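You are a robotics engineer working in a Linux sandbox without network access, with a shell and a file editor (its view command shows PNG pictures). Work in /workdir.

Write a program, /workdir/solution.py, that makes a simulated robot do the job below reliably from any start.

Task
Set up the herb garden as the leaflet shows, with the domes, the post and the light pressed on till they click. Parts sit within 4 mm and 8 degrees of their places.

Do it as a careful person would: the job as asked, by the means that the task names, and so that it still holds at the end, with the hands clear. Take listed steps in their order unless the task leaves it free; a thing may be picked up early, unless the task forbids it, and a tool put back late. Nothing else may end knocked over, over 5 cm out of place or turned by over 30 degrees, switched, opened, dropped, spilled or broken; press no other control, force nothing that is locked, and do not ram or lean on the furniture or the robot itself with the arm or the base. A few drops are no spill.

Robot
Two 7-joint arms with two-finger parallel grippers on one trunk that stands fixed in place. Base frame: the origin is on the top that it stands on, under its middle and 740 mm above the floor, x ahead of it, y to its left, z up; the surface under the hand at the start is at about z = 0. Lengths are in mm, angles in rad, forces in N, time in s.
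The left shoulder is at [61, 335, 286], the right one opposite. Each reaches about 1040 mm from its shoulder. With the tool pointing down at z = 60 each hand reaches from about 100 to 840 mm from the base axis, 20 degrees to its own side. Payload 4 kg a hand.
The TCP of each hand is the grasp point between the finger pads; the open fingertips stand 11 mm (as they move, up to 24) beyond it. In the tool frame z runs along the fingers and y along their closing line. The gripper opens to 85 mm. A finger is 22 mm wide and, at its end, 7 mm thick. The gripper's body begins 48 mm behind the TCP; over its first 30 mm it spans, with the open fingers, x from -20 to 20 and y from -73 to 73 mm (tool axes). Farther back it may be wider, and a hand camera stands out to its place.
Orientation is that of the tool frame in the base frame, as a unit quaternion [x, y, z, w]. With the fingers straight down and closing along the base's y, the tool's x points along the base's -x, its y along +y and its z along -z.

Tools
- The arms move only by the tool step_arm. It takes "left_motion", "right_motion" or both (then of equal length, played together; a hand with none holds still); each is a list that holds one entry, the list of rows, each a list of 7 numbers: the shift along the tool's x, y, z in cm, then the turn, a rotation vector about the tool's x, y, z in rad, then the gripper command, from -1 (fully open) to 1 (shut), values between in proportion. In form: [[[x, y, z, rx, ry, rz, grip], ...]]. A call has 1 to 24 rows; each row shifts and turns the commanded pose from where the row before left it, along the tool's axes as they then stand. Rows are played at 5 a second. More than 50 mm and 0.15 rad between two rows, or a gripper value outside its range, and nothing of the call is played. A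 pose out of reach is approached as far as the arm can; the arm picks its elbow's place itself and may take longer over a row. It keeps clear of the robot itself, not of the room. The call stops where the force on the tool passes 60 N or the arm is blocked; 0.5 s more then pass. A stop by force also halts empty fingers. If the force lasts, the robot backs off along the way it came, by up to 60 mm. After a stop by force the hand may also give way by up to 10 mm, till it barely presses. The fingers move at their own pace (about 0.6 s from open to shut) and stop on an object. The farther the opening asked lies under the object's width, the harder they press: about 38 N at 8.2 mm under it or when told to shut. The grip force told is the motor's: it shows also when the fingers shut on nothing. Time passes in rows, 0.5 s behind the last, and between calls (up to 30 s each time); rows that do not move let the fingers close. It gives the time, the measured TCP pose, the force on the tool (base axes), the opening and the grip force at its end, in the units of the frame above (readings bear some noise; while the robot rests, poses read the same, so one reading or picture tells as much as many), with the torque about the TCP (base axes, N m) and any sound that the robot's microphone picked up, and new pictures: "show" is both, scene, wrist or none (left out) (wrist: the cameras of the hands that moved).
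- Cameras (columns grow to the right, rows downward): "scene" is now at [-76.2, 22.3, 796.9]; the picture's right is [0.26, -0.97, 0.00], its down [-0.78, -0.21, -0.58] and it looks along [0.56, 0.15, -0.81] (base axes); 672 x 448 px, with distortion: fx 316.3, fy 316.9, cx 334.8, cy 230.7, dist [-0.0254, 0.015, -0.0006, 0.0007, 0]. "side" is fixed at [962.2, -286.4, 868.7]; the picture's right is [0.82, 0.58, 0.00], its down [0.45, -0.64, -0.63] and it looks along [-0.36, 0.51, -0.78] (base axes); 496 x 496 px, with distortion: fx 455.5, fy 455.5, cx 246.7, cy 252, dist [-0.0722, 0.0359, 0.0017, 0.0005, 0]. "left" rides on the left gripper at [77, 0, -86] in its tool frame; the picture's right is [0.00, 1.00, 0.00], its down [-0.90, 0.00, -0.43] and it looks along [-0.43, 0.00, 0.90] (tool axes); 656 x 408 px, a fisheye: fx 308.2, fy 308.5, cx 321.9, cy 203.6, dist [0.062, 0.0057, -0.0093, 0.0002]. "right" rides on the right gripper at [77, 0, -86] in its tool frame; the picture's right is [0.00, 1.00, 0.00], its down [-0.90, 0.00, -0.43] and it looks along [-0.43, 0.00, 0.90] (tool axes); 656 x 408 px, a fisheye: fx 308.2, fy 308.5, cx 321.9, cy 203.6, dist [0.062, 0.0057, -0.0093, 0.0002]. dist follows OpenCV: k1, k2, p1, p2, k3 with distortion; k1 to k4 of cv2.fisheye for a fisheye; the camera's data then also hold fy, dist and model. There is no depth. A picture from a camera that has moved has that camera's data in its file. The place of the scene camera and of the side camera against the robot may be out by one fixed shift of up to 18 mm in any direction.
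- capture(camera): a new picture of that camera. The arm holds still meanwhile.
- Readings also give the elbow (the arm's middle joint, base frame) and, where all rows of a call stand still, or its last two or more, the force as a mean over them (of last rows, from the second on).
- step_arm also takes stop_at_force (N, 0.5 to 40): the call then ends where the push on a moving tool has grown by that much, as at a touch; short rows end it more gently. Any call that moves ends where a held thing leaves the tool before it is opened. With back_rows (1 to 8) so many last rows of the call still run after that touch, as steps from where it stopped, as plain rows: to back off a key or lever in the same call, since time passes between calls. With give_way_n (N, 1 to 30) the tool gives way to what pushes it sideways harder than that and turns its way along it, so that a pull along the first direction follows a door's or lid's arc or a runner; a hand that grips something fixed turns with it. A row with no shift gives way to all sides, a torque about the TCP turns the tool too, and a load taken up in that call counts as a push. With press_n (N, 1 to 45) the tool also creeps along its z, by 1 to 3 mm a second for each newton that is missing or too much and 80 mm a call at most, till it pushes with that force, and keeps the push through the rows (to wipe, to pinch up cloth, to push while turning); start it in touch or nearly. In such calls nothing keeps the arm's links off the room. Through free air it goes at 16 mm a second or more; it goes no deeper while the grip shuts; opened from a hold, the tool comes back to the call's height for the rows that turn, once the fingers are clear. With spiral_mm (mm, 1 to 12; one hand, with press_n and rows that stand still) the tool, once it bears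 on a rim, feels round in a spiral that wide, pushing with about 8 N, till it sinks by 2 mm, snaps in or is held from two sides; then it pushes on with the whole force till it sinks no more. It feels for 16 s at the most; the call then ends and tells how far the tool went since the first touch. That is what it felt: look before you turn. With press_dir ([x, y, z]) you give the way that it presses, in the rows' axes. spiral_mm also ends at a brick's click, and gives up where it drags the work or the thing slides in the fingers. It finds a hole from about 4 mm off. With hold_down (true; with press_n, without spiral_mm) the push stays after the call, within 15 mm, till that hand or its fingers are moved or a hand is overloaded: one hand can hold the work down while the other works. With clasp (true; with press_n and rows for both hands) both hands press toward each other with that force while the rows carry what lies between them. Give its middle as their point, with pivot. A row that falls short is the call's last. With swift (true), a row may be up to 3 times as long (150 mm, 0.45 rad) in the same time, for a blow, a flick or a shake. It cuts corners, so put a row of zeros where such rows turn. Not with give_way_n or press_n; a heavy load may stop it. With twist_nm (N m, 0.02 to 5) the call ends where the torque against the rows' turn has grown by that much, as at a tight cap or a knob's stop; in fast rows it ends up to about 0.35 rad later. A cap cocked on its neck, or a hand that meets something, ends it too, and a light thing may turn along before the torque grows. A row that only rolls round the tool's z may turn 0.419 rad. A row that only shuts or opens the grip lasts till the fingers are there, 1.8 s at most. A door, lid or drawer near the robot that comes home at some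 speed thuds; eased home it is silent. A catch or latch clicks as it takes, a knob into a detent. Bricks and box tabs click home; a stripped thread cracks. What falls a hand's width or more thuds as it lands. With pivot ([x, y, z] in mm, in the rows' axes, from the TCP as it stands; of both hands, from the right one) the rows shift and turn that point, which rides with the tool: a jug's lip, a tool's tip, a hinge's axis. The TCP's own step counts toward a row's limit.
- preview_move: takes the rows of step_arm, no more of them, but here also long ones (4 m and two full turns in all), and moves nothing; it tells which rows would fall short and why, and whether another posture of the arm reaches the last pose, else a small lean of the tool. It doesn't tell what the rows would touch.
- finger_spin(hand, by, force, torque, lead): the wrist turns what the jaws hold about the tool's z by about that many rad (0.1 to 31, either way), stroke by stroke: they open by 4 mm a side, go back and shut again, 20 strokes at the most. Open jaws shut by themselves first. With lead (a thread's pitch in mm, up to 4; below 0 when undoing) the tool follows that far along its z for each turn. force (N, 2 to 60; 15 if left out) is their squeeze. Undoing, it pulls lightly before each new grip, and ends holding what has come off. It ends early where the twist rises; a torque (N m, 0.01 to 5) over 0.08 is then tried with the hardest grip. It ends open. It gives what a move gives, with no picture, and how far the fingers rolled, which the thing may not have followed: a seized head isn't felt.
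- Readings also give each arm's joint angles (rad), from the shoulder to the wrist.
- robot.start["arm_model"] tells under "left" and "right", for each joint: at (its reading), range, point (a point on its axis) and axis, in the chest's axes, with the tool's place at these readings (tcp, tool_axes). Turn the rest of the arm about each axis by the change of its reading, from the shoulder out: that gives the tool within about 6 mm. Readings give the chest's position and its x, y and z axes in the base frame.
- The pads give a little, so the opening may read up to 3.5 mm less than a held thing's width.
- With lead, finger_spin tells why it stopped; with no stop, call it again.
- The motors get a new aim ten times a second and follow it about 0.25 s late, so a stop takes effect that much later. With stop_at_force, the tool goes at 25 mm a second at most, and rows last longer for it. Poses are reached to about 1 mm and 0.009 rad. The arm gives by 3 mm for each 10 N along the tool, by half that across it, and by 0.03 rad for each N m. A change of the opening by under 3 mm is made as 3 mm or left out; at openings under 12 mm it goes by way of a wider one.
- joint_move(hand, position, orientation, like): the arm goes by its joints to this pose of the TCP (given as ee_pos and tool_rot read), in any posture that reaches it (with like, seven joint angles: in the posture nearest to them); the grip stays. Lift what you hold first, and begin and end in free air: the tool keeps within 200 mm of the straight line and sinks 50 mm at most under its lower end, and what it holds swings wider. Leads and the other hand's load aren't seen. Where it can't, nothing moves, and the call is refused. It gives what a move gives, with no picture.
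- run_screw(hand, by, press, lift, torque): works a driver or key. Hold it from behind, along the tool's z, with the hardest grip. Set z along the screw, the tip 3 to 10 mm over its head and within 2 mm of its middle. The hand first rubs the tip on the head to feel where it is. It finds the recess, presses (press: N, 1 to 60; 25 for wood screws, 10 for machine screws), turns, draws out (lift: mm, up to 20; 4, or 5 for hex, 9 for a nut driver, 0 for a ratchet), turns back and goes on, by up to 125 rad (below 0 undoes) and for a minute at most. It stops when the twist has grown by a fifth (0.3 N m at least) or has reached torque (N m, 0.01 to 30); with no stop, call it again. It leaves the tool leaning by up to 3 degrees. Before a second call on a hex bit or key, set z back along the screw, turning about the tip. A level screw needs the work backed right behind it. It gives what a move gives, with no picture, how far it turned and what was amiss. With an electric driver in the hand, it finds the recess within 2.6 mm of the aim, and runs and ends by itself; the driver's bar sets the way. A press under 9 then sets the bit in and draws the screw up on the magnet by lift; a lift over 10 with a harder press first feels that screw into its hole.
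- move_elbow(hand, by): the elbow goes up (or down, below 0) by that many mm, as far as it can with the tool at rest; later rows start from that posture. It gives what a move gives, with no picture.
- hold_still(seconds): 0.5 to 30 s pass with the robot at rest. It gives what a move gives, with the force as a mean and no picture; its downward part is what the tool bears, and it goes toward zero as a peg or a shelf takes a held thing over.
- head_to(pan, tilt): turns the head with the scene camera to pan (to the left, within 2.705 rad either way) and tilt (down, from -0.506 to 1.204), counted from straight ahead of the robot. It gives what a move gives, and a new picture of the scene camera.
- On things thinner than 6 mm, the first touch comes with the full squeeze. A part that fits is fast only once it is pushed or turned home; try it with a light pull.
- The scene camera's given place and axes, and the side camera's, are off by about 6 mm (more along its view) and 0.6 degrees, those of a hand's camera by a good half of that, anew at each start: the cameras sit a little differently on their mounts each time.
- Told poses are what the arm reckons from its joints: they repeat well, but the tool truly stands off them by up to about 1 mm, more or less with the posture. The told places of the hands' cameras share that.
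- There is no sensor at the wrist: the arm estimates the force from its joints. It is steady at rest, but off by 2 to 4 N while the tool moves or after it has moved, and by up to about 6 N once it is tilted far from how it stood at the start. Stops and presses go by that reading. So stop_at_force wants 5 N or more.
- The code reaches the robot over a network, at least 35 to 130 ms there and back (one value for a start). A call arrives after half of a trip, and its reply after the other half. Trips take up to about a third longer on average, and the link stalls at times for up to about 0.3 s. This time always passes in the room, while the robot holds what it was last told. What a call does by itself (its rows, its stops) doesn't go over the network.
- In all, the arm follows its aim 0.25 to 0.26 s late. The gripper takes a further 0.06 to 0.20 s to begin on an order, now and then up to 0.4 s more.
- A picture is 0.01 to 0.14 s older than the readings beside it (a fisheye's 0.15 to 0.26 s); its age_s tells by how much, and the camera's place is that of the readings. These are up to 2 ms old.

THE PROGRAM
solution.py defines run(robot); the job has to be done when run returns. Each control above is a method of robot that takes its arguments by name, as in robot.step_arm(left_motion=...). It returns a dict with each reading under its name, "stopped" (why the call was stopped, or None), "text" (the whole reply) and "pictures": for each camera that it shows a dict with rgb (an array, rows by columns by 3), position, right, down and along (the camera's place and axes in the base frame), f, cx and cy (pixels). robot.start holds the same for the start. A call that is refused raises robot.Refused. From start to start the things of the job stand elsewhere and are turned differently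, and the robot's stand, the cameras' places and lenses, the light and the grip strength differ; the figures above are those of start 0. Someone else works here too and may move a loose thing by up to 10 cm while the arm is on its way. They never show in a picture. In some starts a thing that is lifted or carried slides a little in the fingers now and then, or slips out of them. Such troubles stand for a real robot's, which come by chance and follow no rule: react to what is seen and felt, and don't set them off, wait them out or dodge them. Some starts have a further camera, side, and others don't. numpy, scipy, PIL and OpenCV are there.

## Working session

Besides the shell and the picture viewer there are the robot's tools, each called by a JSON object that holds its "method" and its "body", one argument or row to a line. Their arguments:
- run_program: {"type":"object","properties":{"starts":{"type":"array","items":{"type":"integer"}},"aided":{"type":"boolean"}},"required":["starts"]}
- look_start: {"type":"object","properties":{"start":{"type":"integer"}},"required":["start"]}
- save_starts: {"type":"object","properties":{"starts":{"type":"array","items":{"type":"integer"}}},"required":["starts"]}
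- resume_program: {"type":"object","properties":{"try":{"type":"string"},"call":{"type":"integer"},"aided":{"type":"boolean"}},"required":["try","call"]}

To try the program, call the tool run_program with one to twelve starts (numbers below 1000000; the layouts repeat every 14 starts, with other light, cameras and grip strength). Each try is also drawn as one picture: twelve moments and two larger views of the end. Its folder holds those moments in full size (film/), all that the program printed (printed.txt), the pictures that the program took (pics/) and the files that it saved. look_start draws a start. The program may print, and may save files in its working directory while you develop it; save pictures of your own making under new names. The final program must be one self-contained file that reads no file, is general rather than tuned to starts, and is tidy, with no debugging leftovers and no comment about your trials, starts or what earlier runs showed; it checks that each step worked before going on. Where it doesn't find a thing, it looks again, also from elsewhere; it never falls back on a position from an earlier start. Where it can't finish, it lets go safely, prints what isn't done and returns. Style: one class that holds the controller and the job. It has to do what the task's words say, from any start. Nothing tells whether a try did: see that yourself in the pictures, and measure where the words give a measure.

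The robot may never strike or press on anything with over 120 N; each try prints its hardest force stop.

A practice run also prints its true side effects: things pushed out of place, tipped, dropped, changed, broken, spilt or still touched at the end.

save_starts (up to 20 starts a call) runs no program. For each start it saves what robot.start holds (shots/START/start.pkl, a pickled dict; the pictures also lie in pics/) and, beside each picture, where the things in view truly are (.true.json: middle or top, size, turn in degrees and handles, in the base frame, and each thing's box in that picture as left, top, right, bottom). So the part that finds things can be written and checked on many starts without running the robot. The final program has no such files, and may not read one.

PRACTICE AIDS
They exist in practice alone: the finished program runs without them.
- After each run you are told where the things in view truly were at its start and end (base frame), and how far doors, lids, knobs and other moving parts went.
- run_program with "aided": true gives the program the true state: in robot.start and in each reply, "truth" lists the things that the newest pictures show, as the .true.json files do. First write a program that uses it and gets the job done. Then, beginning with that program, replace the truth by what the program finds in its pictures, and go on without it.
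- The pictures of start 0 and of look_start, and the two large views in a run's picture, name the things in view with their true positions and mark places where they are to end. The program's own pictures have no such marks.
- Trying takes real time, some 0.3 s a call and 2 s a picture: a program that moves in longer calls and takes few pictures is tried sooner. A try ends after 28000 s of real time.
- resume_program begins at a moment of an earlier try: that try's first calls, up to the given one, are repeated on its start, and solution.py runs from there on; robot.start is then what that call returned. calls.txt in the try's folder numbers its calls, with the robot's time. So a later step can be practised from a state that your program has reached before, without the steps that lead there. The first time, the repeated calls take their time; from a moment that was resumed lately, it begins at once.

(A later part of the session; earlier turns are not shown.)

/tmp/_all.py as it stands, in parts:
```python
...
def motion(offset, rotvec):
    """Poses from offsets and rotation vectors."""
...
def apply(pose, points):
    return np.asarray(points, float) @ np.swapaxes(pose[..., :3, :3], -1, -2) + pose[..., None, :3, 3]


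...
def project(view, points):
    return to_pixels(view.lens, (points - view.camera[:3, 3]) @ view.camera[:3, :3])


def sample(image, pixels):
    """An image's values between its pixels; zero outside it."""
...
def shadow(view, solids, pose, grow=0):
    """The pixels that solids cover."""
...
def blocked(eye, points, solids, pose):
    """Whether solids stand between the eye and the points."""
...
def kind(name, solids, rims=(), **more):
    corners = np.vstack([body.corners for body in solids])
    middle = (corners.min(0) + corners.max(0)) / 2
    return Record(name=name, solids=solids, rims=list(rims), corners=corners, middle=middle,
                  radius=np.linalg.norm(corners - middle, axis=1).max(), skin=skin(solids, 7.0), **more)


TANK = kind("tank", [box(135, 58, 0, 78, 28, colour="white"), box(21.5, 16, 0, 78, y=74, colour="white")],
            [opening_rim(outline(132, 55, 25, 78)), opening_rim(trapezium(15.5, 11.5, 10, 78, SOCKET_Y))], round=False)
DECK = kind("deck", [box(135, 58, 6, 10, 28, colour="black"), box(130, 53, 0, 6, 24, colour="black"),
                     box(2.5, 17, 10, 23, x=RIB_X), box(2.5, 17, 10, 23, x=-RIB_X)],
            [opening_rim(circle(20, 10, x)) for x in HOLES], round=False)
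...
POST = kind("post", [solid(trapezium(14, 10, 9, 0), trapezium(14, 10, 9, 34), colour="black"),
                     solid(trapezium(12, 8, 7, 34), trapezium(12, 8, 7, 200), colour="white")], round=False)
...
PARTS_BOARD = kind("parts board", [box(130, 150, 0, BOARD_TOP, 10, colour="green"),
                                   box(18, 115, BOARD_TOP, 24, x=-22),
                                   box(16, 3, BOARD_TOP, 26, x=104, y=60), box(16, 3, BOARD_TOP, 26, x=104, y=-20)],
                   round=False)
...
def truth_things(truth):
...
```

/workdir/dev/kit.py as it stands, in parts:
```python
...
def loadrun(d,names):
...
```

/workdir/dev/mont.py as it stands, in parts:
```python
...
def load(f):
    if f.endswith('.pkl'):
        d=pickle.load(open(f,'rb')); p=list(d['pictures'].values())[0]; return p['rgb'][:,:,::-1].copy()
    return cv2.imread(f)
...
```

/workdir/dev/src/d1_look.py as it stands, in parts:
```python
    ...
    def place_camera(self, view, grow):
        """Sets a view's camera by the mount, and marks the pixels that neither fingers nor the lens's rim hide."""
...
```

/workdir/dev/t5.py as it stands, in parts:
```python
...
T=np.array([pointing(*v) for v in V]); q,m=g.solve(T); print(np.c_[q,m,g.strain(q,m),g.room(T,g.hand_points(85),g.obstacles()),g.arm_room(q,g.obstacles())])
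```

```bash
cd /workdir; cat dev/kit.py dev/truthkit.py dev/xbase.py dev/x1.py dev/x3.py dev/xtail.py dev/mont.py dev/t5.py; ls runs/015_start28 runs/015_start28/pics | head -60
```

```text
import pickle,sys,json,glob,os
_P=sorted(glob.glob('/workdir/dev/src/*.py'))
_src=''.join(open(f).read() for f in _P)+open('/workdir/dev/truthkit.py').read()
open('/tmp/_all.py','w').write(_src); exec(compile(_src,'/tmp/_all.py','exec'))
np.set_printoptions(precision=2,suppress=True,linewidth=170)
def loadrun(d,names):
    st=pickle.load(open(d+'/start.pkl','rb')) if os.path.exists(d+'/start.pkl') else pickle.load(open('/workdir/shots/3/start.pkl','rb'))
    g=HerbGarden(Record(start=st)); recs=[]
    for n in names:
        r=pickle.load(open(f'{d}/{n}.pkl','rb')); p=r['pictures']['left']
        if 'tool' in r: tool=r['tool']
        else:
            tool=np.eye(4); tool[:3,3]=r['pose'][0]; tool[:3,:3]=r['pose'][1]
        g.views.append(g.make_view(p,tool,r.get('w',85))); recs.append(r)
    return g,recs
def bgr(view): return (255*(np.clip(view.image[:,:,::-1]/255,0,1))**0.75).astype(np.uint8).copy()


def truth_things(truth):
    out = []
    K = {'tank': TANK, 'deck': DECK, 'basket': BASKET, 'plug': PLUG, 'dome': DOME, 'post': POST, 'light': LIGHT, 'board': PARTS_BOARD}
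    for t in truth:
        k = K.get(t['name'].split()[-1])
        if k is None: continue
        R = turn('z', t['yaw'])
        if k is POST and t['tilt'] > 45: R = R @ turn('x', 90)
        elif k.round and t['tilt'] > 45: R = R @ turn('y', t['tilt'])
        p = shift(*t['centre']) @ R @ shift(*-k.middle)
        if k in (TANK, PARTS_BOARD): p[2, 3] = 0
        out.append(Record(kind=k, pose=p, true=t, in_hand=None))
    return out

import pickle
np.set_printoptions(precision=1,suppress=True,linewidth=170)
class X(HerbGarden):
    def bare_height(self,P):
        h=np.where((P[...,1]<390)&(P[...,0]>90),0.,np.nan)
        for b in self.things:
            if 'board' in b.kind.name:
                l=apply(inverse(b.pose),P.reshape(-1,3)).reshape(P.shape); h=np.where((abs(l[...,0])<b.kind.solids[0].high[0])&(abs(l[...,1])<150),10.,h)
        return h
    def rep(self,tag,goal=None):
        L=self.reply; T=self.tool()
        print(f"[{tag}] t={L['time_s']} p={T[:3,3]} err={None if goal is None else np.round(apart(T,goal),1)} F={L['left_contact_force']} w={L['left_gripper_width']} f={L['left_finger_force']} q={np.round(self.joints(),1)} stop={str(L['stopped'])[:60]} {self.heard}"); self.heard=''
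    def shot(self,name,cam='left'):
        time.sleep(.5); r=self.robot.capture(camera=cam); r['tool']=self.tool(); r['w']=self.width(); pickle.dump(r,open(f'{name}.pkl','wb')); return r
    def tr(self,kind):
        for cam in ('side','scene','left'):
            try: r=self.robot.capture(camera=cam)
            except self.robot.Refused: continue
            c=[t for t in truth_things(r['truth']) if t.kind is kind]
            if c: t=c[0].true; print('   truth',t['name'],t['centre'],t['yaw'],t['tilt'],t['foot_top_z']); return c[0]
    def pick(self,thing,grip,name):
        goal=thing.pose@grip.tool; self.opening=grip.wide
        self.travel(goal@shift(z=-APPROACH)); self.rep('pre',goal@shift(z=-APPROACH)); self.settle(goal@shift(z=-APPROACH)); self.shot(name+'_pre')
        self.line(goal,10,stop_at_force=10); self.rep('at',goal); self.settle(goal); self.rep('at',goal)
        self.set_jaws(grip.shut); self.rep('shut'); thing.in_hand=inverse(self.tool())@thing.pose; self.held=thing
        self.line(shift(z=LIFT)@goal,15); self.rep('lift'); self.shot(name+'_held')
    def setdown(self,thing,grip,spot,name):
        goal=spot@inverse(thing.in_hand); self.travel(shift(z=LIFT)@goal); self.settle(shift(z=20)@goal); self.rep('over'); self.shot(name+'_over'); self.tr(thing.kind)
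        self.line(shift(z=-4)@goal,3,stop_at_force=6); self.rep('down',goal); self.set_jaws(min(grip.width+14,85)); self.held=None; self.rep('open')
        self.line(self.tool()@shift(z=-APPROACH),15); self.shot(name+'_left'); thing.pose=self.tr(thing.kind).pose

import pickle
np.set_printoptions(precision=1,suppress=True,linewidth=170)
class X(HerbGarden):
    def bare_height(self,P):
        h=np.where((P[...,1]<390)&(P[...,0]>90),0.,np.nan)
        for b in self.things:
            if 'board' in b.kind.name:
                l=apply(inverse(b.pose),P.reshape(-1,3)).reshape(P.shape); h=np.where((abs(l[...,0])<b.kind.solids[0].high[0])&(abs(l[...,1])<150),10.,h)
        return h
    def rep(self,tag,goal=None):
        L=self.reply; T=self.tool()
        print(f"[{tag}] t={L['time_s']} p={T[:3,3]} err={None if goal is None else np.round(apart(T,goal),1)} F={L['left_contact_force']} w={L['left_gripper_width']} f={L['left_finger_force']} q={np.round(self.joints(),1)} stop={str(L['stopped'])[:60]} {self.heard}"); self.heard=''
    def shot(self,name,cam='left'):
        time.sleep(.5); r=self.robot.capture(camera=cam); r['tool']=self.tool(); r['w']=self.width(); pickle.dump(r,open(f'{name}.pkl','wb')); return r
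    def tr(self,kind):
        for cam in ('side','scene','left'):
            try: r=self.robot.capture(camera=cam)
            except self.robot.Refused: continue
            c=[t for t in truth_things(r['truth']) if t.kind is kind]
            if c: t=c[0].true; print('   truth',t['name'],t['centre'],t['yaw'],t['tilt'],t['foot_top_z']); return c[0]
    def pick(self,thing,grip,name):
        goal=thing.pose@grip.tool; self.opening=grip.wide
        self.travel(goal@shift(z=-APPROACH)); self.rep('pre',goal@shift(z=-APPROACH)); self.settle(goal@shift(z=-APPROACH)); self.shot(name+'_pre')
        self.line(goal,10,stop_at_force=10); self.rep('at',goal); self.settle(goal); self.rep('at',goal)
        self.set_jaws(grip.shut); self.rep('shut'); thing.in_hand=inverse(self.tool())@thing.pose; self.held=thing
        self.line(shift(z=LIFT)@goal,15); self.rep('lift'); self.shot(name+'_held')
    def setdown(self,thing,grip,spot,name):
        goal=spot@inverse(thing.in_hand); self.travel(shift(z=LIFT)@goal); self.settle(shift(z=20)@goal); self.rep('over'); self.shot(name+'_over'); self.tr(thing.kind)
        self.line(shift(z=-4)@goal,3,stop_at_force=6); self.rep('down',goal); self.set_jaws(min(grip.width+14,85)); self.held=None; self.rep('open')
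        self.line(self.tool()@shift(z=-APPROACH),15); self.shot(name+'_left'); thing.pose=self.tr(thing.kind).pose
    def run(self):
        self.things=truth_things(self.robot.start['truth']); get=lambda k:[t for t in self.things if t.kind is k][0]
        self.tank=get(TANK); deck=get(DECK); self.things.append(Record(kind=FAR_BOARD,pose=shift(893,217,0)))
        self.park_right_hand()
        post,light=get(POST),get(LIGHT)
        seats=self.tank.pose@shift(z=72)@turn('z',np.array([0,180])); p=self.plan(deck,seats); self.pick(deck,p.grip,'deck'); self.setdown(deck,p.grip,seats[p.seat],'deck')
        seats=(self.tank.pose@shift(0,0,230))[None]
        p=self.plan(light,seats); print(p)
        if p.spot is not None: self.pick(light,p.grip,'light1'); self.setdown(light,p.grip,p.spot,'light1')
        seats=(self.tank.pose@shift(0,SOCKET_Y,44))[None]
        p=self.plan(post,seats); self.pick(post,p.grip,'post1'); self.setdown(post,p.grip,p.spot,'post1')
        p=self.plan(post,seats); self.pick(post,p.grip,'post2')
        self.tank.pose=self.tr(TANK).pose; seats=(self.tank.pose@shift(0,SOCKET_Y,44))[None]
        goal=seats[0]@inverse(post.in_hand); self.travel(shift(z=55)@goal); self.settle(shift(z=45)@goal); self.shot('post2_over'); self.tr(POST); self.tr(TANK)
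        self.line(shift(z=-30)@goal,4,stop_at_force=7); self.rep('in',goal); self.tr(POST)
        for f in (10,16,22,30,40):
            self.play([self.tool()]*5,press_n=f); snap='snap' in self.heard or 'click' in self.heard; self.rep(f'press {f}'); self.tr(POST)
            if snap: break
        self.set_jaws(40); self.held=None; self.line(self.tool()@shift(z=-APPROACH),15); self.shot('post2_left'); post.pose=self.tr(POST).pose
        top=post.pose[2,3]+200; seats=(self.tank.pose@shift(0,0,top-12))[None]
        p=self.plan(light,seats); print(p.spot); self.pick(light,p.grip,'light2')
        goal=seats[0]@inverse(light.in_hand); self.travel(shift(z=45)@goal); self.settle(shift(z=28)@goal); self.shot('light2_over'); self.tr(LIGHT); self.shot('light2_side','scene')
        self.line(shift(z=-15)@goal,3,stop_at_force=7); self.rep('on',goal); self.tr(LIGHT)
        for f in (10,16,22,30,40):
            self.play([self.tool()]*5,press_n=f); snap='snap' in self.heard or 'click' in self.heard; self.rep(f'press {f}'); self.tr(LIGHT)
            if snap: break
        self.set_jaws(62); self.held=None; self.line(self.tool()@shift(z=-APPROACH),15); self.shot('light2_left'); self.tr(LIGHT); self.tr(POST)

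def run(robot):
    try: X(robot).run()
    except Setback as e: print('SETBACK',e)
    def run(self):
        self.things=[Record(kind=kind('all',[box(520,200,0,110,x=620,y=200)]),pose=np.eye(4))]
        self.park_right_hand(); pickle.dump(self.robot.start,open('start.pkl','wb'))
        V=[(340,250,240,90,0),(250,220,190,0,-25),(330,170,230,-80,0),(400,200,200,0,15),(570,230,250,60,25),(600,170,250,-50,20),(760,260,200,-20,40),(850,150,190,20,50),
           (500,200,190,0,-25),(560,100,200,90,40),(520,330,200,-90,40),(380,100,190,95,25),(300,300,200,-130,15)]
        for i,v in enumerate(V):
            try: self.travel(pointing(*v)); self.shot(f's{i}')
            except Setback as e: print(i,e)
def run(robot):
    try: X(robot).run()
    except Setback as e: print('SETBACK',e)
import sys,cv2,numpy as np,pickle
def load(f):
    if f.endswith('.pkl'):
        d=pickle.load(open(f,'rb')); p=list(d['pictures'].values())[0]; return p['rgb'][:,:,::-1].copy()
    return cv2.imread(f)
if __name__=='__main__':
    out,cols,scale=sys.argv[1],int(sys.argv[2]),float(sys.argv[3]); fs=sys.argv[4:]
    ims=[]
    for f in fs:
        im=load(f); im=(255*(im/255.)**0.7).astype(np.uint8)
        im=cv2.resize(im,None,fx=scale,fy=scale,interpolation=cv2.INTER_CUBIC if scale>1 else cv2.INTER_AREA); cv2.putText(im,f.split('/')[-1],(5,15),0,.5,(0,255,255),1); ims.append(im)
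    H=max(i.shape[0] for i in ims); W=max(i.shape[1] for i in ims)
    ims=[np.pad(i,((0,H-i.shape[0]),(0,W-i.shape[1]),(0,0))) for i in ims]
    while len(ims)%cols: ims.append(np.zeros_like(ims[0]))
    cv2.imwrite(out,np.vstack([np.hstack(ims[i:i+cols]) for i in range(0,len(ims),cols)]))
exec(open('/workdir/dev/kit.py').read())
g,_=loadrun('/workdir/runs/008_start14',[])
g.things=[Record(kind=kind('all',[box(520,200,0,110,x=620,y=200)]),pose=np.eye(4))]
V=[(340,250,240,90,0),(250,220,190,0,-25),(330,170,230,-80,0),(400,200,200,0,15),(570,230,250,60,25),(600,170,250,-50,20),(760,260,200,-20,40),(850,150,190,20,50),
           (640,200,200,0,-25),(560,100,200,90,40),(520,330,200,-90,40),(380,100,190,130,20),(300,300,200,-130,15)]
T=np.array([pointing(*v) for v in V]); q,m=g.solve(T); print(np.c_[q,m,g.strain(q,m),g.room(T,g.hand_points(85),g.obstacles()),g.arm_room(q,g.obstacles())])
runs/015_start28:
calls.txt
film
film.png
mount.npy
pics
printed.txt
s0.pkl
s1.pkl
s10.pkl
s11.pkl
s12.pkl
s2.pkl
s3.pkl
s4.pkl
s5.pkl
s6.pkl
s7.pkl
s8.pkl
s9.pkl
solution.py
start.pkl

runs/015_start28/pics:
000_left.json
000_left.png
000_right.json
000_right.png
000_scene.json
000_scene.png
000_side.json
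000_side.png
005_left.json
005_left.png
007_left.json
007_left.png
010_left.json
010_left.png
012_left.json
012_left.png
015_left.json
015_left.png
018_left.json
018_left.png
020_left.json
020_left.png
023_left.json
023_left.png
025_left.json
025_left.png
028_left.json
028_left.png
032_left.json
032_left.png
036_left.json
036_left.png
041_left.json
041_left.png
```

View /workdir/start0/pics/000_scene.png

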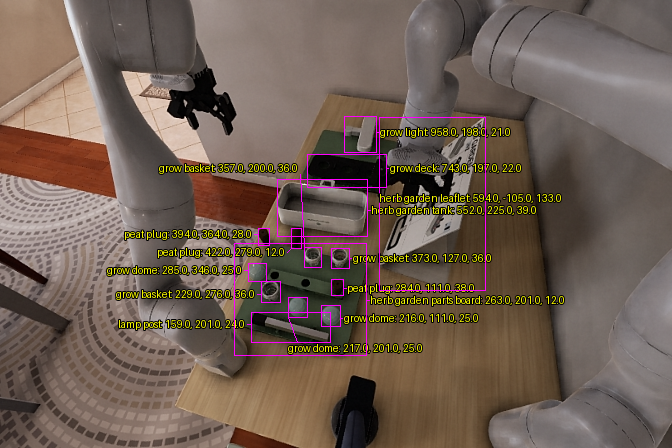

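View /workdir/start0/pics/000_side.png

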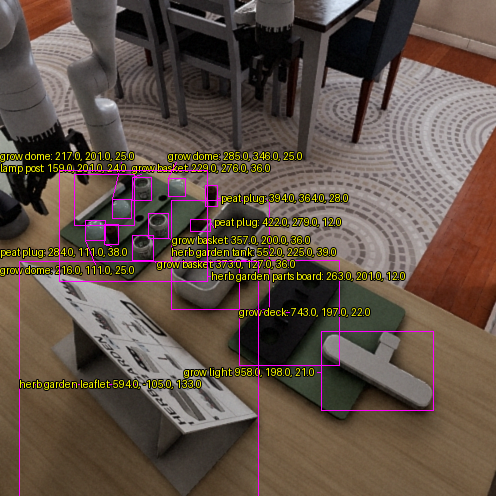

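```bash
cd /workdir; python dev/mont.py /tmp/m.png 3 0.95 runs/015_start28/s{0,2,3,4,5,6,7,8,9,10,11,12}.pkl; python - <<'E'
import pickle
r=pickle.load(open('/workdir/runs/015_start28/start.pkl','rb'))
for t in r['truth']: print(t)
E
```

```text
{'name': 'herb garden tank', 'centre': [552.0, 225.0, 39.0], 'size': [270.0, 148.0, 78.0], 'yaw': -87.0, 'tilt': 0, 'foot_top_z': [0.0, 78.0]}
{'name': 'grow deck', 'centre': [743.0, 197.0, 22.0], 'size': [270.0, 116.0, 23.0], 'yaw': -91.0, 'tilt': 0, 'foot_top_z': [10.0, 33.0]}
{'name': 'grow basket', 'centre': [229.0, 276.0, 36.0], 'size': [49.0, 48.0, 52.0], 'yaw': 82.0, 'tilt': 0, 'foot_top_z': [10.0, 62.0]}
{'name': 'peat plug', 'centre': [422.0, 279.0, 12.0], 'size': [29.0, 28.0, 56.0], 'yaw': 127.0, 'tilt': 82, 'foot_top_z': [-9.0, 34.0]}
{'name': 'grow basket', 'centre': [357.0, 200.0, 36.0], 'size': [49.0, 48.0, 52.0], 'yaw': 180.0, 'tilt': 0, 'foot_top_z': [10.0, 62.0]}
{'name': 'peat plug', 'centre': [394.0, 364.0, 28.0], 'size': [29.0, 28.0, 56.0], 'yaw': 73.0, 'tilt': 0, 'foot_top_z': [0.0, 56.0]}
{'name': 'grow basket', 'centre': [373.0, 127.0, 36.0], 'size': [49.0, 48.0, 52.0], 'yaw': 44.0, 'tilt': 0, 'foot_top_z': [10.0, 62.0]}
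{'name': 'peat plug', 'centre': [284.0, 111.0, 38.0], 'size': [29.0, 28.0, 56.0], 'yaw': 180.0, 'tilt': 0, 'foot_top_z': [10.0, 66.0]}
{'name': 'grow dome', 'centre': [285.0, 346.0, 25.0], 'size': [49.0, 48.0, 29.0], 'yaw': 97.0, 'tilt': 0, 'foot_top_z': [10.0, 39.0]}
{'name': 'grow dome', 'centre': [217.0, 201.0, 25.0], 'size': [49.0, 48.0, 29.0], 'yaw': 180.0, 'tilt': 0, 'foot_top_z': [10.0, 39.0]}
{'name': 'grow dome', 'centre': [216.0, 111.0, 25.0], 'size': [49.0, 48.0, 29.0], 'yaw': 180.0, 'tilt': 0, 'foot_top_z': [10.0, 39.0]}
{'name': 'lamp post', 'centre': [159.0, 201.0, 24.0], 'size': [28.0, 18.0, 200.0], 'yaw': 0.0, 'tilt': 90, 'foot_top_z': [15.0, 33.0]}
{'name': 'grow light', 'centre': [958.0, 198.0, 21.0], 'size': [230.0, 114.0, 22.0], 'yaw': 4.0, 'tilt': 5, 'foot_top_z': [-1.0, 43.0]}
{'name': 'herb garden leaflet', 'centre': [594.0, -105.0, 133.0], 'size': [420.0, 193.0, 265.0], 'yaw': 172.0, 'tilt': 0, 'foot_top_z': [0.0, 265.0]}
{'name': 'herb garden parts board', 'centre': [263.0, 201.0, 12.0], 'size': [260.0, 300.0, 24.0], 'yaw': 180.0, 'tilt': 0, 'foot_top_z': [0.0, 24.0]}
```

View /tmp/m.png

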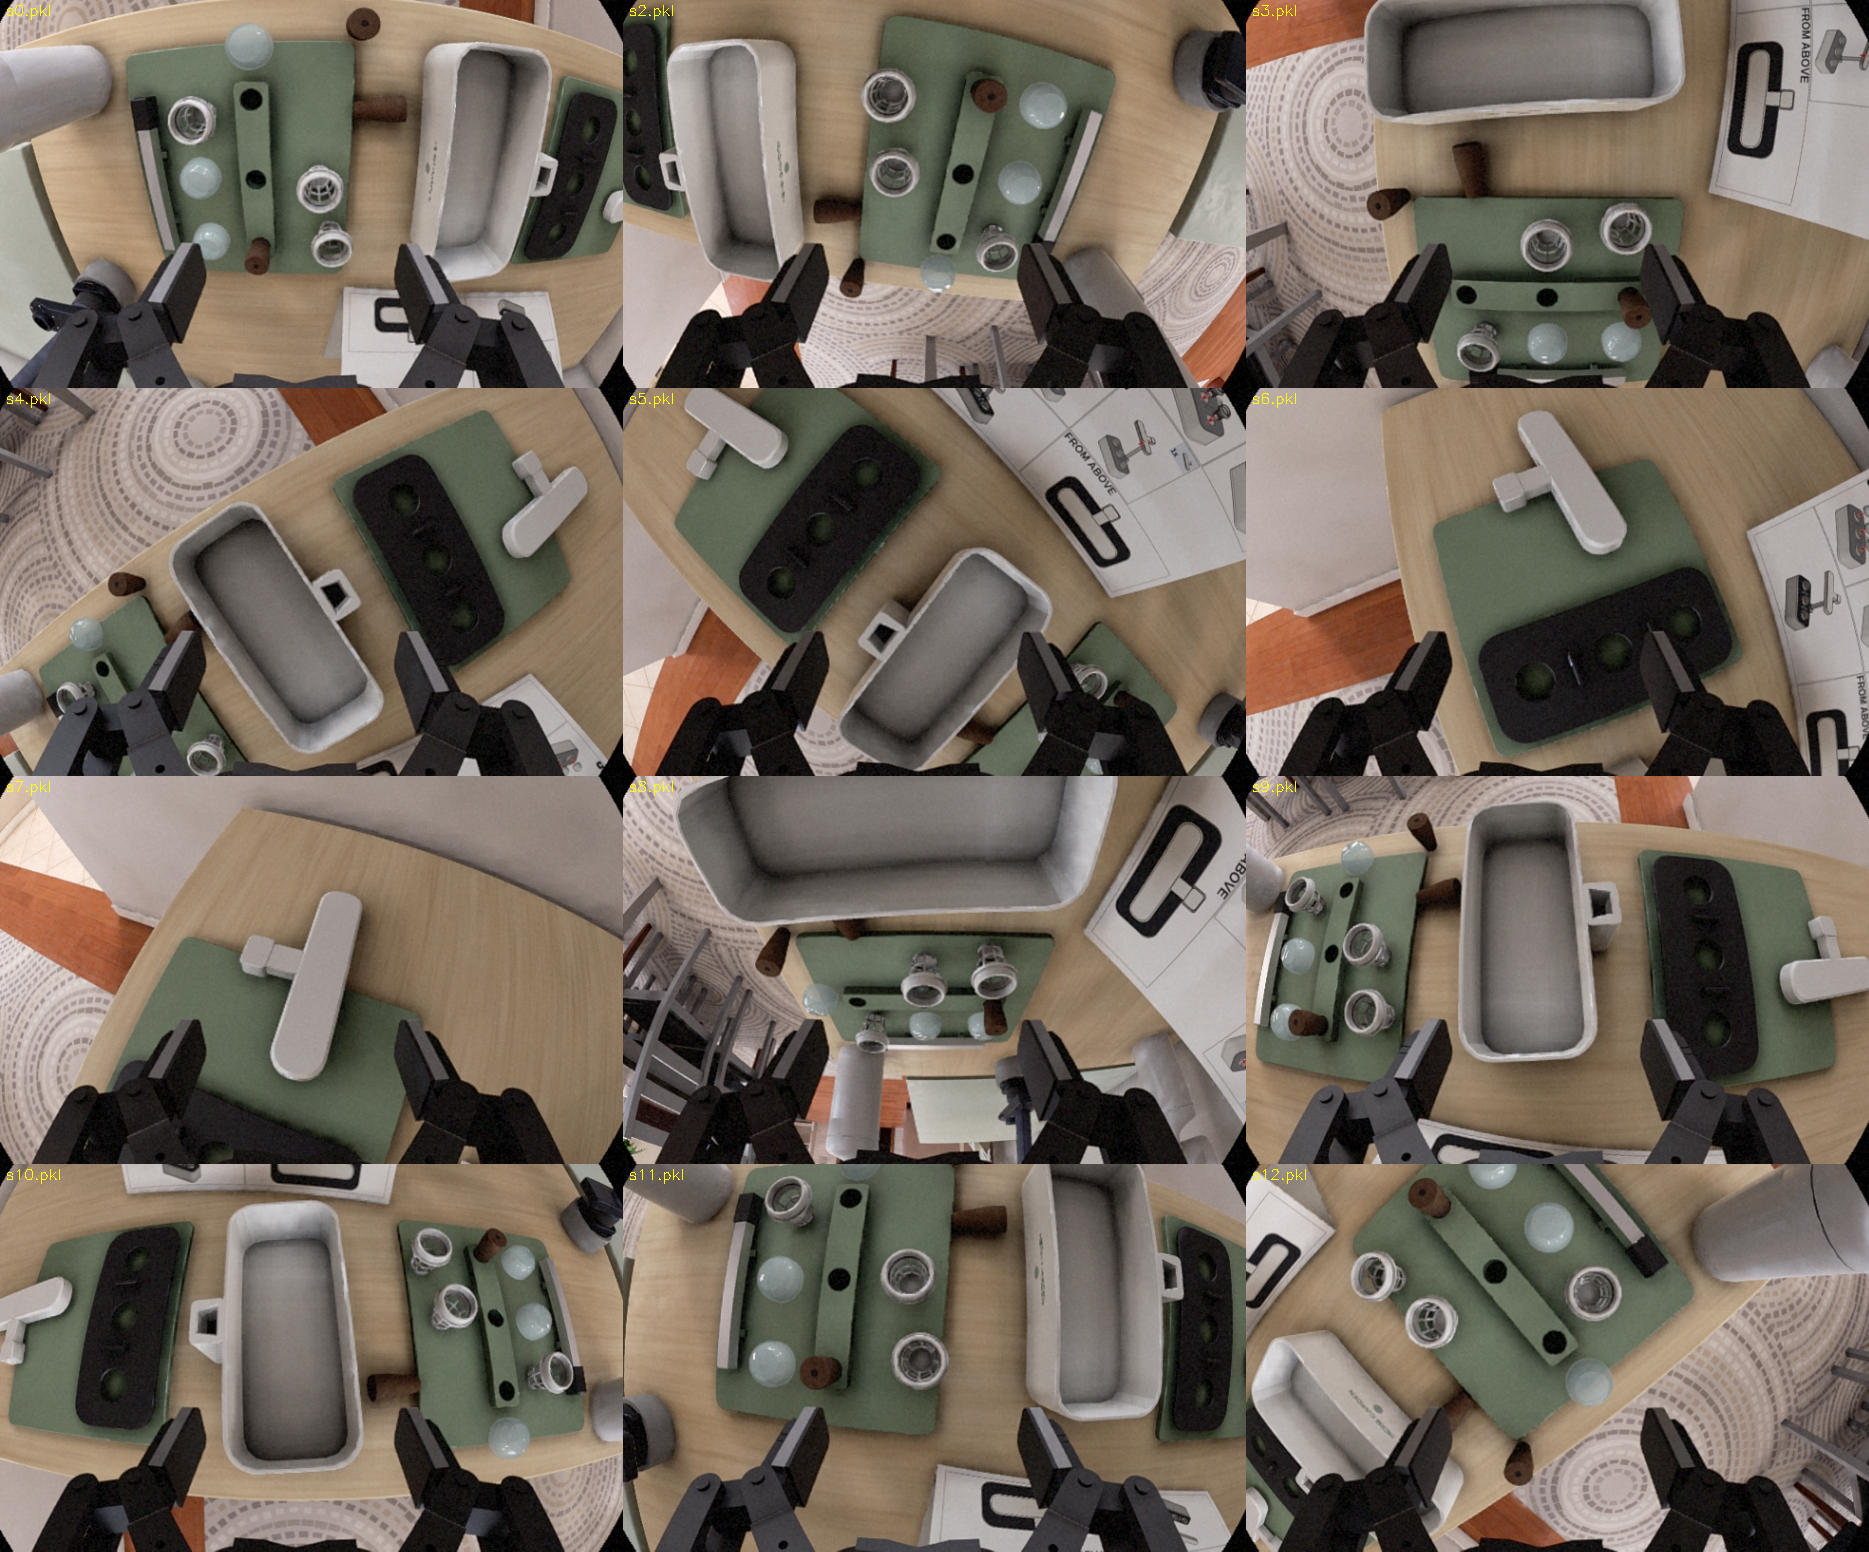

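```bash
cd /workdir; cat >> dev/kit.py <<'E'
SURVEY=[28,29,30,31,32,33,34,35,39,40,41]
def survey(s,names=None,mount=True):
    d=f'/workdir/runs/015_start{s}'
    g,recs=loadrun(d,names or [f's{i}' for i in range(13)])
    if mount:
        m=np.load(d+'/mount.npy'); g.mount=m if m.shape==(4,4) else motion(m[:3],np.radians(m[3:])); g.calibrated=True
        for v in g.views: g.place_camera(v,3)
    g.truth=truth_things(pickle.load(open(d+'/start.pkl','rb'))['truth'])
    return g
E
cat > dev/t6.py <<'E'
exec(open('/workdir/dev/kit.py').read())
out={}
for s in SURVEY:
    g=survey(s); T=g.truth
    tank=[t for t in T if t.kind is TANK][0]; deck=[t for t in T if t.kind is DECK][0]; pb=[t for t in T if t.kind is PARTS_BOARD][0]
    pts={'tankfloor':apply(tank.pose,[[0,0,3],[40,0,3],[-40,0,3]]),'deck':apply(deck.pose,[[x,y,10] for x in(-100,-40,40,100) for y in (-40,40)]),
      'wood':np.array([[450,60,0],[650,60,0],[650,360,0],[460,380,0.]]),'green':apply(deck.pose,[[0,90,0],[60,90,0],[-60,90,0]])}
    print(s,np.load(f'runs/015_start{s}/mount.npy').shape)
    for k,P in pts.items():
        row=[]
        for v in g.views:
            px=project(v,P); ok=sample(v.clear,px)>.99
            for t in T:
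                if t.kind is not TANK or k!='tankfloor': ok&=~blocked(v.camera[:3,3],P+[0,0,1],t.kind.solids,t.pose)
            row.append(np.median(sample(cv2.blur(v.image,(3,3)),px)[ok],0) if ok.any() else [np.nan]*3)
        row=np.array(row)
        print('  %-9s'%k,np.round(row[:,1]), np.round(np.nanmedian(np.log(row[:,[0,2]]/row[:,[1]]),0),2), np.round(np.nanstd(np.log(row[:,[0,2]]/row[:,[1]]),0),2))
E
python dev/t6.py
```

```text
28 (4, 4)
  tankfloor [ 94.  nan 100.  86.  81.  83.  nan  nan  86.  93.  90.  80. 146.] [ 0.08 -0.05] [0.01 0.01]
  deck      [10. nan 13. nan  7.  7.  8. 11. nan  9.  9.  7. 12.] [0.18 0.02] [0.04 0.06]
  wood      [123.  nan 106. 110. 121.  81.  nan  nan  nan  99.  98.  81. 122.] [ 0.2  -0.29] [0.02 0.04]
  green     [75. nan nan nan 65. 70. 69. 64. nan 69. 80. 63. 73.] [-0.13 -0.28] [0.   0.01]Traceback (most recent call last):
  File "/workdir/dev/t6.py", line 5, in <module>
    tank=[t for t in T if t.kind is TANK][0]; deck=[t for t in T if t.kind is DECK][0]; pb=[t for t in T if t.kind is PARTS_BOARD][0]
                                                                                           ~~~~~~~~~~~~~~~~~~~~~~~~~~~~~~~~~~~~~~~^^^
IndexError: list index out of range
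```

```bash
cd /workdir; sed -i 's/; pb=\[t for t in T if t.kind is PARTS_BOARD\]\[0\]//' dev/t6.py; python - <<'E'
import re
s=open('/workdir/dev/kit.py').read()
s=s.replace("""    g.truth=truth_things(pickle.load(open(d+'/start.pkl','rb'))['truth'])
""","""    seen=[]
    for r in [pickle.load(open(d+'/start.pkl','rb'))]+recs:
        for t in r['truth']:
            if not any(u['name']==t['name'] and np.linalg.norm(np.subtract(u['centre'],t['centre']))<15 for u in seen): seen.append(t)
    g.truth=truth_things(seen)
""")
open('/workdir/dev/kit.py','w').write(s)
E
python dev/t6.py 2>&1 | grep -v Warn
```

```text
  print('  %-9s'%k,np.round(row[:,1]), np.round(np.nanmedian(np.log(row[:,[0,2]]/row[:,[1]]),0),2), np.round(np.nanstd(np.log(row[:,[0,2]]/row[:,[1]]),0),2))
  var = nanvar(a, axis=axis, dtype=dtype, out=out, ddof=ddof,
28 (4, 4)
  tankfloor [ 94.  nan 100.  86.  81.  83.  nan  nan  86.  93.  90.  80. 146.] [ 0.08 -0.05] [0.01 0.01]
  deck      [10. nan 13. nan  7.  7.  8. 11. nan  9.  9.  7. 12.] [0.18 0.02] [0.04 0.06]
  wood      [123.  nan 106. 110. 121.  81.  nan  nan  nan  99.  98.  81. 122.] [ 0.2  -0.29] [0.02 0.04]
  green     [nan nan nan nan nan nan nan nan nan nan nan nan nan] [nan nan] [nan nan]
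29 (4, 4)
  tankfloor [ 99.  nan 143.  96.  91.  92.  nan  nan  nan  92. 104.  91.  62.] [ 0.07 -0.06] [0.01 0.02]
  deck      [14. nan 13. nan 11. 11. 11. 13. nan 12. 12. 14. 18.] [0.17 0.03] [0.04 0.05]
  wood      [142.  nan  91. 131. 134.  97.  nan  nan 117. 115. 134. 108. 146.] [ 0.19 -0.28] [0.03 0.04]
  green     [nan nan nan nan nan nan nan nan nan nan nan nan nan] [nan nan] [nan nan]
30 (4, 4)
  tankfloor [125.  nan  92.  94.  91.  97.  nan  nan  nan  97.  96.  90. 162.] [ 0.13 -0.09] [0.01 0.01]
  deck      [ 7. nan 22. nan  8.  9.  8. 10. nan  9.  9.  9. 15.] [ 0.31 -0.07] [0.05 0.02]
  wood      [101.  nan  85. 114. 133.  91.  nan  nan 120.  99.  95.  86. 104.] [ 0.26 -0.34] [0.02 0.04]
  green     [nan nan nan nan nan nan nan nan nan nan nan nan nan] [nan nan] [nan nan]
31 (4, 4)
  tankfloor [ 95.  nan 105. 100.  92. 101.  nan  nan  88. 111. 107.  98.  93.] [ 0.07 -0.02] [0. 0.]
  deck      [12. nan nan nan 10. 13. 10. 11. nan 13. 12. 10. 16.] [0.14 0.1 ] [0.02 0.03]
  wood      [124.  nan  93. 126. 141.  94.  nan  nan 116. 149.  99.  85. 117.] [ 0.2  -0.25] [0.02 0.08]
  green     [nan nan nan nan nan nan nan nan nan nan nan nan nan] [nan nan] [nan nan]
32 (4, 4)
  tankfloor [128.  nan  92.  87.  89.  87.  nan  nan  nan  91.  80.  90.  71.] [ 0.11 -0.07] [0.01 0.01]
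  deck      [ 8. nan nan nan  8.  9.  8.  8. nan  8.  6. 10. 11.] [0.25 0.01] [0.03 0.02]
  wood      [105.  nan  92. 110. 133.  87.  nan  nan 128. 106. 101.  93. 125.] [ 0.22 -0.3 ] [0.02 0.02]
  green     [nan nan nan nan nan nan nan nan nan nan nan nan nan] [nan nan] [nan nan]
33 (4, 4)
  tankfloor [ 83.  nan  91.  83.  95.  96.  nan  nan  90.  92.  85.  99. 151.] [ 0.09 -0.09] [0.01 0.  ]
  deck      [ 8. nan 10. nan 11. 11.  8. nan nan  9.  7. 11. 10.] [ 0.2  -0.02] [0.03 0.06]
  wood      [ 99.  nan  74. 110. 135.  77.  nan  nan  nan  78.  88. 109. 130.] [ 0.21 -0.32] [0.02 0.02]
  green     [nan nan nan nan nan nan nan nan nan nan nan nan nan] [nan nan] [nan nan]
34 (4, 4)
  tankfloor [ 86.  nan 131.  93.  89.  93.  nan  nan  nan  95. 101.  90. 132.] [ 0.11 -0.1 ] [0.   0.01]
  deck      [  9.  nan  14.  nan   9.  11.  10.  10.  nan  10.  11.  12. 139.] [ 0.22 -0.06] [0.05 0.02]
  wood      [106.  nan 101. 115. 128. 126.  35.  nan 126. 120. 141. 109. 121.] [ 0.22 -0.32] [0.04 0.07]
  green     [ 96.  nan 123.  nan 112. 115. 111.  nan  nan 113. 114. 113.  nan] [ 0.23 -0.33] [0.03 0.05]
35 (4, 4)
  tankfloor [121.  nan  97.  79.  73.  77.  nan  nan  nan  76.  81. 132.  70.] [ 0.07 -0.04] [0.02 0.02]
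  deck      [ 8. nan  8. nan  6.  6.  6.  8. nan  6.  7.  8. 13.] [0.17 0.07] [0.03 0.04]
  wood      [106.  nan  79. 115. 118.  77.  nan  nan 119.  90. 109.  80.  99.] [ 0.18 -0.26] [0.02 0.03]
  green     [nan nan nan nan nan nan nan nan nan nan nan nan nan] [nan nan] [nan nan]
39 (4, 4)
  tankfloor [118.  nan 103.  nan  83.  86.  nan  nan  nan  88.  84. 135. 134.] [ 0.04 -0.  ] [0.02 0.02]
  deck      [  9.  nan 116.  nan   7.   7.   6.   8.  nan   9.   6. 101.   7.] [0.12 0.13] [0.06 0.06]
  wood      [110.  nan 100. 111. 116. 105.  nan  nan 126. 132. 109. 107. 101.] [ 0.15 -0.23] [0.02 0.02]
  green     [nan nan nan nan 33. 41. 43. nan nan nan nan nan nan] [ 0.19 -0.3 ] [0.   0.04]
40 (4, 4)
  tankfloor [109.  nan 115.  99. 106. 105.  nan  nan  95. 117. 110. 108. 118.] [ 0.09 -0.08] [0.01 0.  ]
  deck      [15. nan 16. nan 13. 12. 13. 12. nan 13. 12. 13. 22.] [0.18 0.01] [0.02 0.04]
  wood      [114.  nan 108.  84.  95.  97.  nan  nan  90.  92.  91. 104. 141.] [ 0.22 -0.33] [0.03 0.05]
  green     [nan nan nan nan nan nan nan nan nan nan nan nan nan] [nan nan] [nan nan]
41 (4, 4)
  tankfloor [160.  nan  91.  91.  89.  86.  nan  nan  nan  91.  92.  94.  68.] [ 0.17 -0.11] [0.02 0.02]
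  deck      [11. nan nan nan  8.  8.  8.  9. nan  8.  9. 12. 13.] [ 0.37 -0.07] [0.04 0.03]
  wood      [116.  nan 101. 113. 116.  54.  nan  nan 118. 131. 116. 112. 125.] [ 0.29 -0.33] [0.04 0.06]
  green     [nan nan nan nan nan nan nan nan nan nan nan nan nan] [nan nan] [nan nan]
```

```bash
cd /workdir; cat > dev/t7.py <<'E'
exec(open('/workdir/dev/kit.py').read())
S={k:[] for k in ['wood','green','plug','dome','basket','tank','light','deck','post','foot']}
def feat(im): 
    L=np.log(im+6); return np.stack([L[...,0]-L[...,1],L[...,2]-L[...,1],L[...,1]],-1)
er=lambda m,n: cv2.erode(m,np.ones((n,n),np.uint8))>0
for s in SURVEY:
    g=survey(s); T=g.truth
    P=np.stack(np.meshgrid(np.arange(150,1000,10),np.arange(-20,380,10),[0.]),-1).reshape(-1,3)
    C=np.vstack([sample(v.image,project(v,P))[sample(v.clear,project(v,P))>.99] for v in g.views]); F=np.log(C[:,[0,2]]+1)-np.log(C[:,[1]]+1)
    c=np.array([.21,-.3])
    for _ in range(10): k=(np.linalg.norm(F-c,axis=1)<.08)&(C[:,1]>60); c=np.median(F[k],0)
    lvl=np.median(C[k,1]); print(s,c,lvl,k.mean())
    gain=np.array([np.exp(.12-c[0]),1,np.exp(-.23-c[1])])*110/lvl
    for v in g.views:
        f=feat(v.image*gain); masks=[shadow(v,t.kind.solids,t.pose) for t in T]; tot=sum(m for m,t in zip(masks,T) if t.kind is not PARTS_BOARD)
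        for t,m in zip(T,masks):
            if t.kind is PARTS_BOARD: S['green'].append(f[er(m*(tot==0)*(v.clear>0).astype(np.uint8),13)][::5]); continue
            if t.true['tilt']>30 and t.kind is not POST: continue
            if t.kind is POST:
                S['foot'].append(f[er(shadow(v,t.kind.solids[:1],t.pose)*(tot==1)*(v.clear>0).astype(np.uint8),5)]); m=shadow(v,t.kind.solids[1:],t.pose)
            S[t.kind.name].append(f[er(m*(tot==1)*(v.clear>0).astype(np.uint8),5)][::3])
        px=project(v,P); ok=(sample(v.clear,px)>.99)&(sample(cv2.dilate(sum(masks),np.ones((9,9))).astype(np.float32),px)==0)&(P[:,0]<680)&(P[:,1]>30); S['wood'].append(sample(f.astype(np.float32),px)[ok])
S={k:np.vstack(v) for k,v in S.items()}
pickle.dump(S,open('/tmp/S.pkl','wb'))
ims=[]
for k,F in S.items():
    print('%-7s'%k,len(F),*[np.percentile(F[:,i],[5,25,50,75,95]) for i in range(3)])
    col=[]
    for (i,j,r) in ((0,1,[[-.5,.8],[-.7,.3]]),(0,2,[[-.5,.8],[2,5.6]])):
        H=np.histogram2d(F[:,i],F[:,j],[195,200],r)[0].T[::-1]; H=np.log1p(H/H.max()*300); im=cv2.applyColorMap((H/H.max()*255).astype(np.uint8),cv2.COLORMAP_INFERNO); im[:,75]=90; cv2.putText(im,k,(3,12),0,.45,(255,255,255)); 
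        if j==1: im[60]=90
        col.append(im)
    ims.append(np.vstack(col))
cv2.imwrite('/tmp/m.png',np.vstack([np.hstack(ims[:5]),np.hstack(ims[5:])]))
E
python dev/t7.py
```

```text
28 [ 0.23 -0.31] 88.8894 0.20832854461173045
29 [ 0.22 -0.3 ] 101.02493 0.237561127066677
30 [ 0.28 -0.35] 93.93303 0.26400560224089636
31 [ 0.22 -0.29] 93.96228 0.2476124460874923
32 [ 0.25 -0.32] 89.27611 0.2250572837780108
33 [ 0.23 -0.34] 96.87976 0.2190226202424149
34 [ 0.25 -0.34] 102.12954 0.25872627066748316
35 [ 0.21 -0.29] 87.4501 0.25311475409836065
39 [ 0.17 -0.24] 100.81931 0.26453278657402135
40 [ 0.22 -0.32] 113.72743 0.2625802685347344
41 [ 0.3  -0.34] 104.71661 0.31618724454384206
wood    35396 [0.06 0.09 0.11 0.12 0.15] [-0.27 -0.23 -0.21 -0.19 -0.16] [4.39 4.69 4.83 4.95 5.12]
green   627055 [-0.25 -0.23 -0.21 -0.2  -0.18] [-0.26 -0.2  -0.18 -0.16 -0.13] [3.66 4.25 4.41 4.54 4.68]
plug    74918 [0.05 0.3  0.36 0.42 0.52] [-0.39 -0.32 -0.27 -0.21 -0.07] [2.22 2.66 3.3  3.5  3.75]
dome    110828 [-0.21 -0.19 -0.18 -0.16 -0.12] [-0.01  0.03  0.05  0.07  0.09] [4.56 4.78 4.92 5.04 5.2 ]
basket  136134 [-0.14 -0.07 -0.04 -0.01  0.03] [-0.14 -0.03  0.01  0.05  0.08] [3.54 4.02 4.39 4.87 5.25]
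tank    1080562 [-0.07 -0.04 -0.02 -0.    0.04] [-0.05 -0.    0.02  0.04  0.08] [3.67 4.31 4.61 4.89 5.25]
light   135371 [-0.08 -0.05 -0.04 -0.03 -0.02] [-0.03  0.04  0.05  0.05  0.07] [4.37 4.95 5.04 5.11 5.23]
deck    433508 [-0.19 -0.    0.05  0.09  0.16] [-0.29 -0.    0.05  0.1   0.16] [2.34 2.62 2.77 2.93 3.3 ]
post    73207 [-0.21 -0.14 -0.06 -0.02  0.  ] [-0.22 -0.12  0.    0.05  0.07] [3.56 4.14 4.58 4.96 5.23]
foot    48333 [-0.15 -0.04  0.02  0.06  0.13] [-0.16 -0.01  0.04  0.09  0.15] [2.1  2.35 2.69 3.02 3.55]
```

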